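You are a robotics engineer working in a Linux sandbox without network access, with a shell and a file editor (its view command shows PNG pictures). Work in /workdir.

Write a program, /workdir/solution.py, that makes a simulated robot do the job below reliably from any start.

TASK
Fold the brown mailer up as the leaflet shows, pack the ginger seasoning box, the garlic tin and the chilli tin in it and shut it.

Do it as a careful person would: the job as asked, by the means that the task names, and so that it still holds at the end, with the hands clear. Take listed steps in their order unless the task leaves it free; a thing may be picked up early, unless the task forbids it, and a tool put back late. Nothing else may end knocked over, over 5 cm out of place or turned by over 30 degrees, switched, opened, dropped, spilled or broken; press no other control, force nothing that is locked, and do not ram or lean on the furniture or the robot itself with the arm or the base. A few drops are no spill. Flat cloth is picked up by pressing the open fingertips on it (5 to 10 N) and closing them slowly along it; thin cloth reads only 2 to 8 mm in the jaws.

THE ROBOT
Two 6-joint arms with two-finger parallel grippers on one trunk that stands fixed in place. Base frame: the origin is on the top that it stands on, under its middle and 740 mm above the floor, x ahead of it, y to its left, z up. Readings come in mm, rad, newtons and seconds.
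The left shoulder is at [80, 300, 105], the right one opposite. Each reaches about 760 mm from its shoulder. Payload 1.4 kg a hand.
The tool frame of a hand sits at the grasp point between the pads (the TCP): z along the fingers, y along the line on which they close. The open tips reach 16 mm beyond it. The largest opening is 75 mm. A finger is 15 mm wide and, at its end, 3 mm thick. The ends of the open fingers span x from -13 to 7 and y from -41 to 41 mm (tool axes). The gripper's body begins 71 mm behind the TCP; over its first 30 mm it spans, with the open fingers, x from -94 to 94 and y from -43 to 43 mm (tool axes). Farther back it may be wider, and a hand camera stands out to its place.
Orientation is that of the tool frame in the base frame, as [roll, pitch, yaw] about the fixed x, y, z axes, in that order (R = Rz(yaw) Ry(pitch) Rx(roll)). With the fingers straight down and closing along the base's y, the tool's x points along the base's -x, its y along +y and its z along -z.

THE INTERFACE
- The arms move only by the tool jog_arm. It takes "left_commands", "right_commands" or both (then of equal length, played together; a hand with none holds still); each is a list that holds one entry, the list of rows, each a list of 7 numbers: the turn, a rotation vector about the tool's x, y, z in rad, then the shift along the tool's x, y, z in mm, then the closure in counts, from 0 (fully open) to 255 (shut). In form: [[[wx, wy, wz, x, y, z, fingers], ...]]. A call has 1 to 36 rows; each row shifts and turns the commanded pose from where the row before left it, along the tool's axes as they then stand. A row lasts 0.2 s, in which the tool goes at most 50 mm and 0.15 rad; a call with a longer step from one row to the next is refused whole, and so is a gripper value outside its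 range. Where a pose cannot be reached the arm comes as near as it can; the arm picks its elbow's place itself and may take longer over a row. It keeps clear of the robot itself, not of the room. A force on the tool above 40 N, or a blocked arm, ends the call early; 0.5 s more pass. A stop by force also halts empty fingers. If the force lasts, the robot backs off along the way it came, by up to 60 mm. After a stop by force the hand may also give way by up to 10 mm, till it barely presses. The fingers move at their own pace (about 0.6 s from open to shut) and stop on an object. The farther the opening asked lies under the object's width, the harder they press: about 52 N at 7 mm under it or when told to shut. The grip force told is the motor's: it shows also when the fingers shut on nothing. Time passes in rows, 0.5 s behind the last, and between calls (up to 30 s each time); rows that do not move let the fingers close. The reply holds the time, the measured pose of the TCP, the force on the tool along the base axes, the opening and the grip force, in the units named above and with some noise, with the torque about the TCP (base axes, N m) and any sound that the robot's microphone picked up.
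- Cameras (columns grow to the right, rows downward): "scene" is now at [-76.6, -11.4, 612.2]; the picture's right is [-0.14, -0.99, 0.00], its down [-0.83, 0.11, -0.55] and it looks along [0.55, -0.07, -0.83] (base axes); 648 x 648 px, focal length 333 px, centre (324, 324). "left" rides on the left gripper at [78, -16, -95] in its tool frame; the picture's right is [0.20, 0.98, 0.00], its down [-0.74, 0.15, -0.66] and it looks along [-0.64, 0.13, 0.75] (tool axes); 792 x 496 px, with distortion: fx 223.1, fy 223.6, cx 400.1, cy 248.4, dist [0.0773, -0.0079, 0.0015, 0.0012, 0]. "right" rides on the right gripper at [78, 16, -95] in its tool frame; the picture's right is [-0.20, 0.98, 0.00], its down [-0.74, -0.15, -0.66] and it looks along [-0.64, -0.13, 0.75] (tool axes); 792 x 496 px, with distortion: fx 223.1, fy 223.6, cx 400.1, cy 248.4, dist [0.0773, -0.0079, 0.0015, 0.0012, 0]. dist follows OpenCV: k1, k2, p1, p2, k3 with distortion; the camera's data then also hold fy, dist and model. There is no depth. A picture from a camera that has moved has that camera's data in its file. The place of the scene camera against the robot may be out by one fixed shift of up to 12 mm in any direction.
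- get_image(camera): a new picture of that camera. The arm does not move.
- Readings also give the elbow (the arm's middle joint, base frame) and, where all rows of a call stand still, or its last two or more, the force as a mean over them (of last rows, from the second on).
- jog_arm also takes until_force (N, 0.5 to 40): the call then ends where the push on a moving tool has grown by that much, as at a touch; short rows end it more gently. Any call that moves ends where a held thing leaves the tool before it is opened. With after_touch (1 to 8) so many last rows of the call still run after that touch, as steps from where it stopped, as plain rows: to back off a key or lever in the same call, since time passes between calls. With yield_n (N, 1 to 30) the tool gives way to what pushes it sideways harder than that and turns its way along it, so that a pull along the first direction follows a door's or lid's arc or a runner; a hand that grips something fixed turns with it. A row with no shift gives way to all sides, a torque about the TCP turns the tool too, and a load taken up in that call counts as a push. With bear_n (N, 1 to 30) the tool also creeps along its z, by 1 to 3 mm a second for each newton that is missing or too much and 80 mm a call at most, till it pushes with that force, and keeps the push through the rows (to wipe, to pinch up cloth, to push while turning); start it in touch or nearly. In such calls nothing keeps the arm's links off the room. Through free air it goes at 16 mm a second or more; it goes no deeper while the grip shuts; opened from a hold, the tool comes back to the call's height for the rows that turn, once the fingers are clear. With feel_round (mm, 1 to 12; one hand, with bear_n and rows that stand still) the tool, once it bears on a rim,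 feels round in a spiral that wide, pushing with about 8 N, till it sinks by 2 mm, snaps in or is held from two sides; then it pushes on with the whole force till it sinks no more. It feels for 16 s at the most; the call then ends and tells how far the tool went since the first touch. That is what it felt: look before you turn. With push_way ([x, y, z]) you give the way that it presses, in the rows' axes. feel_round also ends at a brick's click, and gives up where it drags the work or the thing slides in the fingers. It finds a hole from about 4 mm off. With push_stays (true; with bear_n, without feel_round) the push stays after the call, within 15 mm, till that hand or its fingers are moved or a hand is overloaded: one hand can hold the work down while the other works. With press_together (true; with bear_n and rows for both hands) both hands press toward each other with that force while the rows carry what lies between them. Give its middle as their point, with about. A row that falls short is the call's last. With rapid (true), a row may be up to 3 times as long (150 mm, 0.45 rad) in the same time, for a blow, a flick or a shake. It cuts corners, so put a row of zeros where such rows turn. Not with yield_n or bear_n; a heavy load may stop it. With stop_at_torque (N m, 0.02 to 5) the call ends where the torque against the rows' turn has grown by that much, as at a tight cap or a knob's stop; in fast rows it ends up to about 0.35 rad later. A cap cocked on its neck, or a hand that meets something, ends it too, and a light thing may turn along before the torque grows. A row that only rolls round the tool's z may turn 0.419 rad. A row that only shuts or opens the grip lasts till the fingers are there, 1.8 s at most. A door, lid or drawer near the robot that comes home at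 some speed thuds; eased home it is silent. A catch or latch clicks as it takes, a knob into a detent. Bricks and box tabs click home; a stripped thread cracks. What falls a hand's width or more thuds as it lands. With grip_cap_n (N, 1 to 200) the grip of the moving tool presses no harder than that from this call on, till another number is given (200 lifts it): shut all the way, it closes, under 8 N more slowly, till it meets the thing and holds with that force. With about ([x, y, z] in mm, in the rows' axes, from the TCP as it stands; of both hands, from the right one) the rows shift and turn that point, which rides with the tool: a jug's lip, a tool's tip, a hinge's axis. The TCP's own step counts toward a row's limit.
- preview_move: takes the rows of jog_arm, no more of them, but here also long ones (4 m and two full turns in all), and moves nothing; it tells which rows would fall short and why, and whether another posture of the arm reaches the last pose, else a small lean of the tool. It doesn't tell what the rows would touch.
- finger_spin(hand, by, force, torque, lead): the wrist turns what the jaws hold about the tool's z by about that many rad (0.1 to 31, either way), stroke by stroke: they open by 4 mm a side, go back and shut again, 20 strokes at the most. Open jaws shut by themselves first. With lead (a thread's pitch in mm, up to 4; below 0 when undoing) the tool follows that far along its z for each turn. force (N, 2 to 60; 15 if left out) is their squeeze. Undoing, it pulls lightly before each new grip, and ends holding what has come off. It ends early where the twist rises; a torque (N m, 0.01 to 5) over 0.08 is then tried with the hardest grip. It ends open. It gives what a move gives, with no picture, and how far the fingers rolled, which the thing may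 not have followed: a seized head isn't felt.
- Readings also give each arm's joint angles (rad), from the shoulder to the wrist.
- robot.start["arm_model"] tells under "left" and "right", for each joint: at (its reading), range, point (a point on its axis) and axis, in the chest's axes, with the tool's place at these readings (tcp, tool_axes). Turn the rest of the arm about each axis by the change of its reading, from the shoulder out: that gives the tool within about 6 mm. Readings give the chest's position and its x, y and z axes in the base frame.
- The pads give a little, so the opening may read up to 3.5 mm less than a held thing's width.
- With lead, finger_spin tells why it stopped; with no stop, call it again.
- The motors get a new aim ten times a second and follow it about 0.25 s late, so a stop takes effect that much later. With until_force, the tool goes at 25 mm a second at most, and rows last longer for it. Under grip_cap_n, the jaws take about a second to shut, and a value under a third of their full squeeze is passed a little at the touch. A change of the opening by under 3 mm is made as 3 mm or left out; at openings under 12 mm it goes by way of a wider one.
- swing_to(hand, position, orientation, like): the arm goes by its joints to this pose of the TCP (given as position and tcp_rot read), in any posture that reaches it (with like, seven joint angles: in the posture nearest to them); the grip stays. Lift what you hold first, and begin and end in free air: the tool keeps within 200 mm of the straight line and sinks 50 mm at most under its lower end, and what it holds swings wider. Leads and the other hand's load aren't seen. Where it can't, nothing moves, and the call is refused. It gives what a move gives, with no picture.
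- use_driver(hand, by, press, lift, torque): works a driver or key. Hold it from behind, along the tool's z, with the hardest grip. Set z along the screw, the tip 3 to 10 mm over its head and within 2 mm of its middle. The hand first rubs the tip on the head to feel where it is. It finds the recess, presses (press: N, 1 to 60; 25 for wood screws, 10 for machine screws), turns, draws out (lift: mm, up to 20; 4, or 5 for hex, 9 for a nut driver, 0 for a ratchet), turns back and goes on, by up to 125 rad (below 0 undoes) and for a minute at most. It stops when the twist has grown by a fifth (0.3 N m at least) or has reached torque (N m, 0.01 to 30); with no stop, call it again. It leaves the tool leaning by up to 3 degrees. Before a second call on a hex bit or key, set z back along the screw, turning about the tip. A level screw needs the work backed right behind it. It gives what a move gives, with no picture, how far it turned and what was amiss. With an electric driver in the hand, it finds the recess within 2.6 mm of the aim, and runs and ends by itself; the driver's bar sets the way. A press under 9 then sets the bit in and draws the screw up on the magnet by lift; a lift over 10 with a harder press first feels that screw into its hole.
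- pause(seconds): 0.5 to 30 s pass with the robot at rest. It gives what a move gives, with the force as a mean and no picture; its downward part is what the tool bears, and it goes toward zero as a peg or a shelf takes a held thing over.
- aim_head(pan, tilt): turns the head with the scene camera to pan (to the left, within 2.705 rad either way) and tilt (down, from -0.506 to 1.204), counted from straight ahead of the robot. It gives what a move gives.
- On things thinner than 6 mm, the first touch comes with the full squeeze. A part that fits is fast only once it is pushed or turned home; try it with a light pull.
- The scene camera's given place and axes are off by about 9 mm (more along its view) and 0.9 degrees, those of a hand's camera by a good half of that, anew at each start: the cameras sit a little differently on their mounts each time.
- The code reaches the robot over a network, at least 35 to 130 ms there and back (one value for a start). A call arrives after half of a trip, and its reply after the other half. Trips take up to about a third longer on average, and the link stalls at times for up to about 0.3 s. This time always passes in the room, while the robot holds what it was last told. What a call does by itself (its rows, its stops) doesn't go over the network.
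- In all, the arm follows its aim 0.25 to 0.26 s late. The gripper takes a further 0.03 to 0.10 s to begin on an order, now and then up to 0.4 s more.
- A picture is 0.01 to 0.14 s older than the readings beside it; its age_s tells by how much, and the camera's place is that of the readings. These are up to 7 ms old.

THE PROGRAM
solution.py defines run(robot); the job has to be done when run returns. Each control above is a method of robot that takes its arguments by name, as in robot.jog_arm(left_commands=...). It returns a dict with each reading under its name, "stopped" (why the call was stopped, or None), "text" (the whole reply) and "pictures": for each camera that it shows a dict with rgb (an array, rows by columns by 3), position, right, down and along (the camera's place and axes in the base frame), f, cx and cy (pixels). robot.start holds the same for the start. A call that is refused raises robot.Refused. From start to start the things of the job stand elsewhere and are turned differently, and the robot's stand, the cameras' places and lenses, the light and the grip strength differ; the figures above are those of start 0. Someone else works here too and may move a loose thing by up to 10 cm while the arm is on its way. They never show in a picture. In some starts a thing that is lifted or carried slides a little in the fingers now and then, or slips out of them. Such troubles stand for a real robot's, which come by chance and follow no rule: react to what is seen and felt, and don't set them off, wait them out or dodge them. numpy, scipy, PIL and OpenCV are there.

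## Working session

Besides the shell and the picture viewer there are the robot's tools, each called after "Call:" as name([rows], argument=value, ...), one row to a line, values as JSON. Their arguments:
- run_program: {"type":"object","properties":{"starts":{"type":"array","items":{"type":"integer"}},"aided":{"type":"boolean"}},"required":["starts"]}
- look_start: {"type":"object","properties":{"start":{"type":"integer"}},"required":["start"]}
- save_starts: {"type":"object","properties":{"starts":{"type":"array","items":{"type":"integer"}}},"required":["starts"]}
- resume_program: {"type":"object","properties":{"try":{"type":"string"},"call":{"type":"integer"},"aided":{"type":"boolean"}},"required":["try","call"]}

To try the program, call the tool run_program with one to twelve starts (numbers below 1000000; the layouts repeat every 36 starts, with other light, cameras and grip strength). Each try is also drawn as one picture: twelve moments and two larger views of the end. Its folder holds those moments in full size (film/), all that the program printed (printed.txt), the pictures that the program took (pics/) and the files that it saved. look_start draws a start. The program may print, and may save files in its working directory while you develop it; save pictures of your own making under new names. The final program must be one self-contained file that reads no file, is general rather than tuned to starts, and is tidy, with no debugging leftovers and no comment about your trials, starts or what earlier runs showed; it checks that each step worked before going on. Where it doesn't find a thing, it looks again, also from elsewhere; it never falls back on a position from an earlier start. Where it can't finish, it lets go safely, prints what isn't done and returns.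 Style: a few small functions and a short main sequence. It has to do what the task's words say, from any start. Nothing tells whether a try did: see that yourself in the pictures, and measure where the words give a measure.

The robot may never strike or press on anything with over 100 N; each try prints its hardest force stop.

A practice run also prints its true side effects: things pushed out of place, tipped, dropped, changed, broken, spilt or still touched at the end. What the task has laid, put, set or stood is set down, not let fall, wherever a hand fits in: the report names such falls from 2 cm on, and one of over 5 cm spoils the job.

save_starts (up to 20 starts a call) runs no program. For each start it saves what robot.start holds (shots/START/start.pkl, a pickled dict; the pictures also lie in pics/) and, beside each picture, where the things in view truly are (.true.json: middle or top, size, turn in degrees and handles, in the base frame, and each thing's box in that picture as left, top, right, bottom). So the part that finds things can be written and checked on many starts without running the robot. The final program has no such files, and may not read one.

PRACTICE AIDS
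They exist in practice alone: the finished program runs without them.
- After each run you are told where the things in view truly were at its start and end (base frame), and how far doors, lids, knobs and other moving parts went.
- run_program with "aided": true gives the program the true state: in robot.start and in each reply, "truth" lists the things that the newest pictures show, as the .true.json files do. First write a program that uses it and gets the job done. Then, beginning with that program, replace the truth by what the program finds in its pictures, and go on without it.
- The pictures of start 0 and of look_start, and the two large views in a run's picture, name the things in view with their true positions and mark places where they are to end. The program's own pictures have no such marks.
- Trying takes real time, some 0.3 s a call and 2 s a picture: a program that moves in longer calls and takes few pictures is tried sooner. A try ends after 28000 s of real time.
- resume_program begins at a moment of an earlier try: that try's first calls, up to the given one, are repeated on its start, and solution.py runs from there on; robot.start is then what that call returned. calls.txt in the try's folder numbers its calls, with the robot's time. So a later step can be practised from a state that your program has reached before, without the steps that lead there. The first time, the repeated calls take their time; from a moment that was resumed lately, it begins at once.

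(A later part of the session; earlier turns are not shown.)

View /workdir/out/a.png

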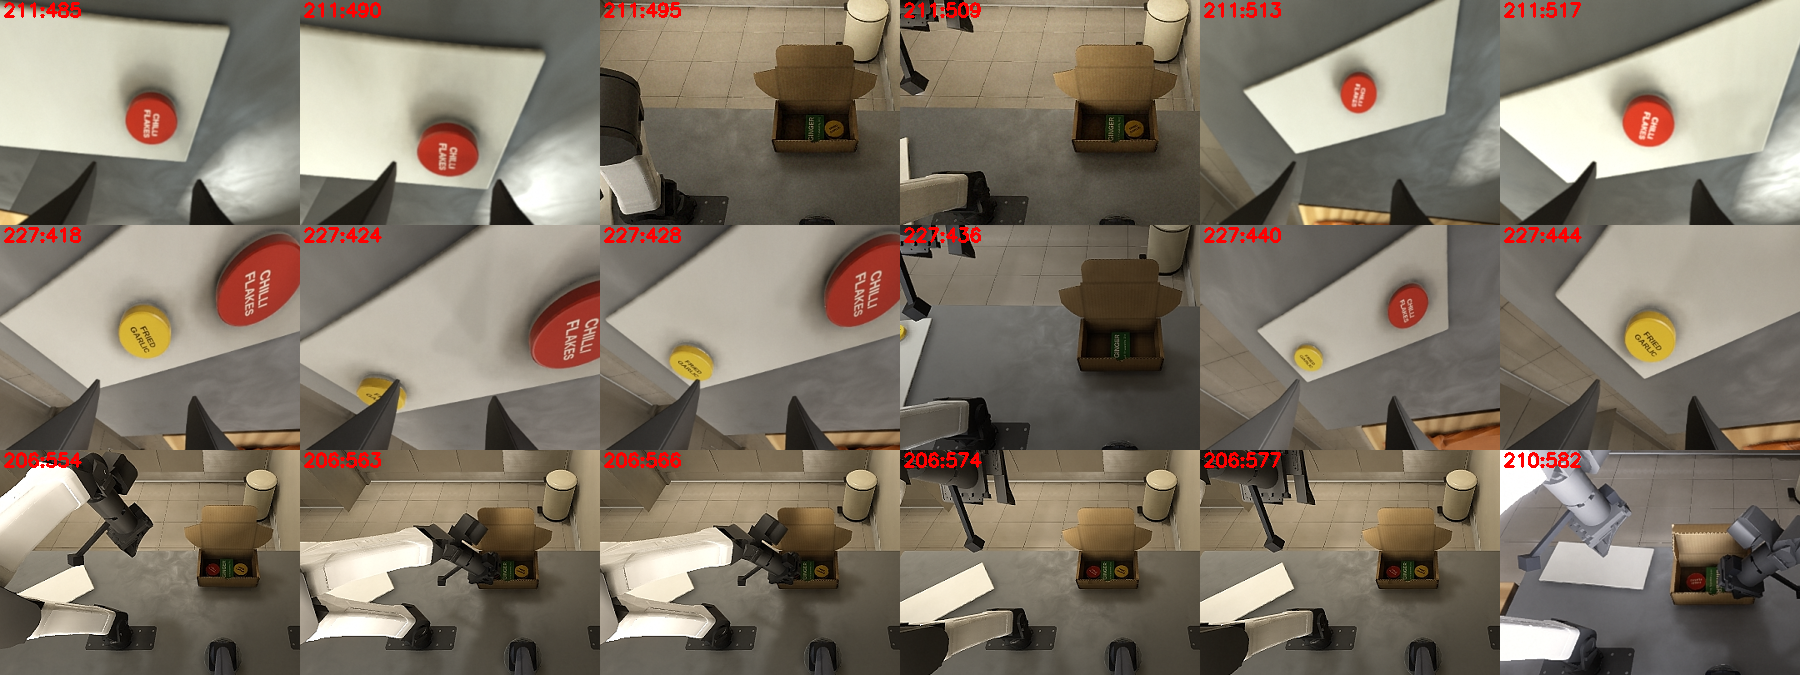

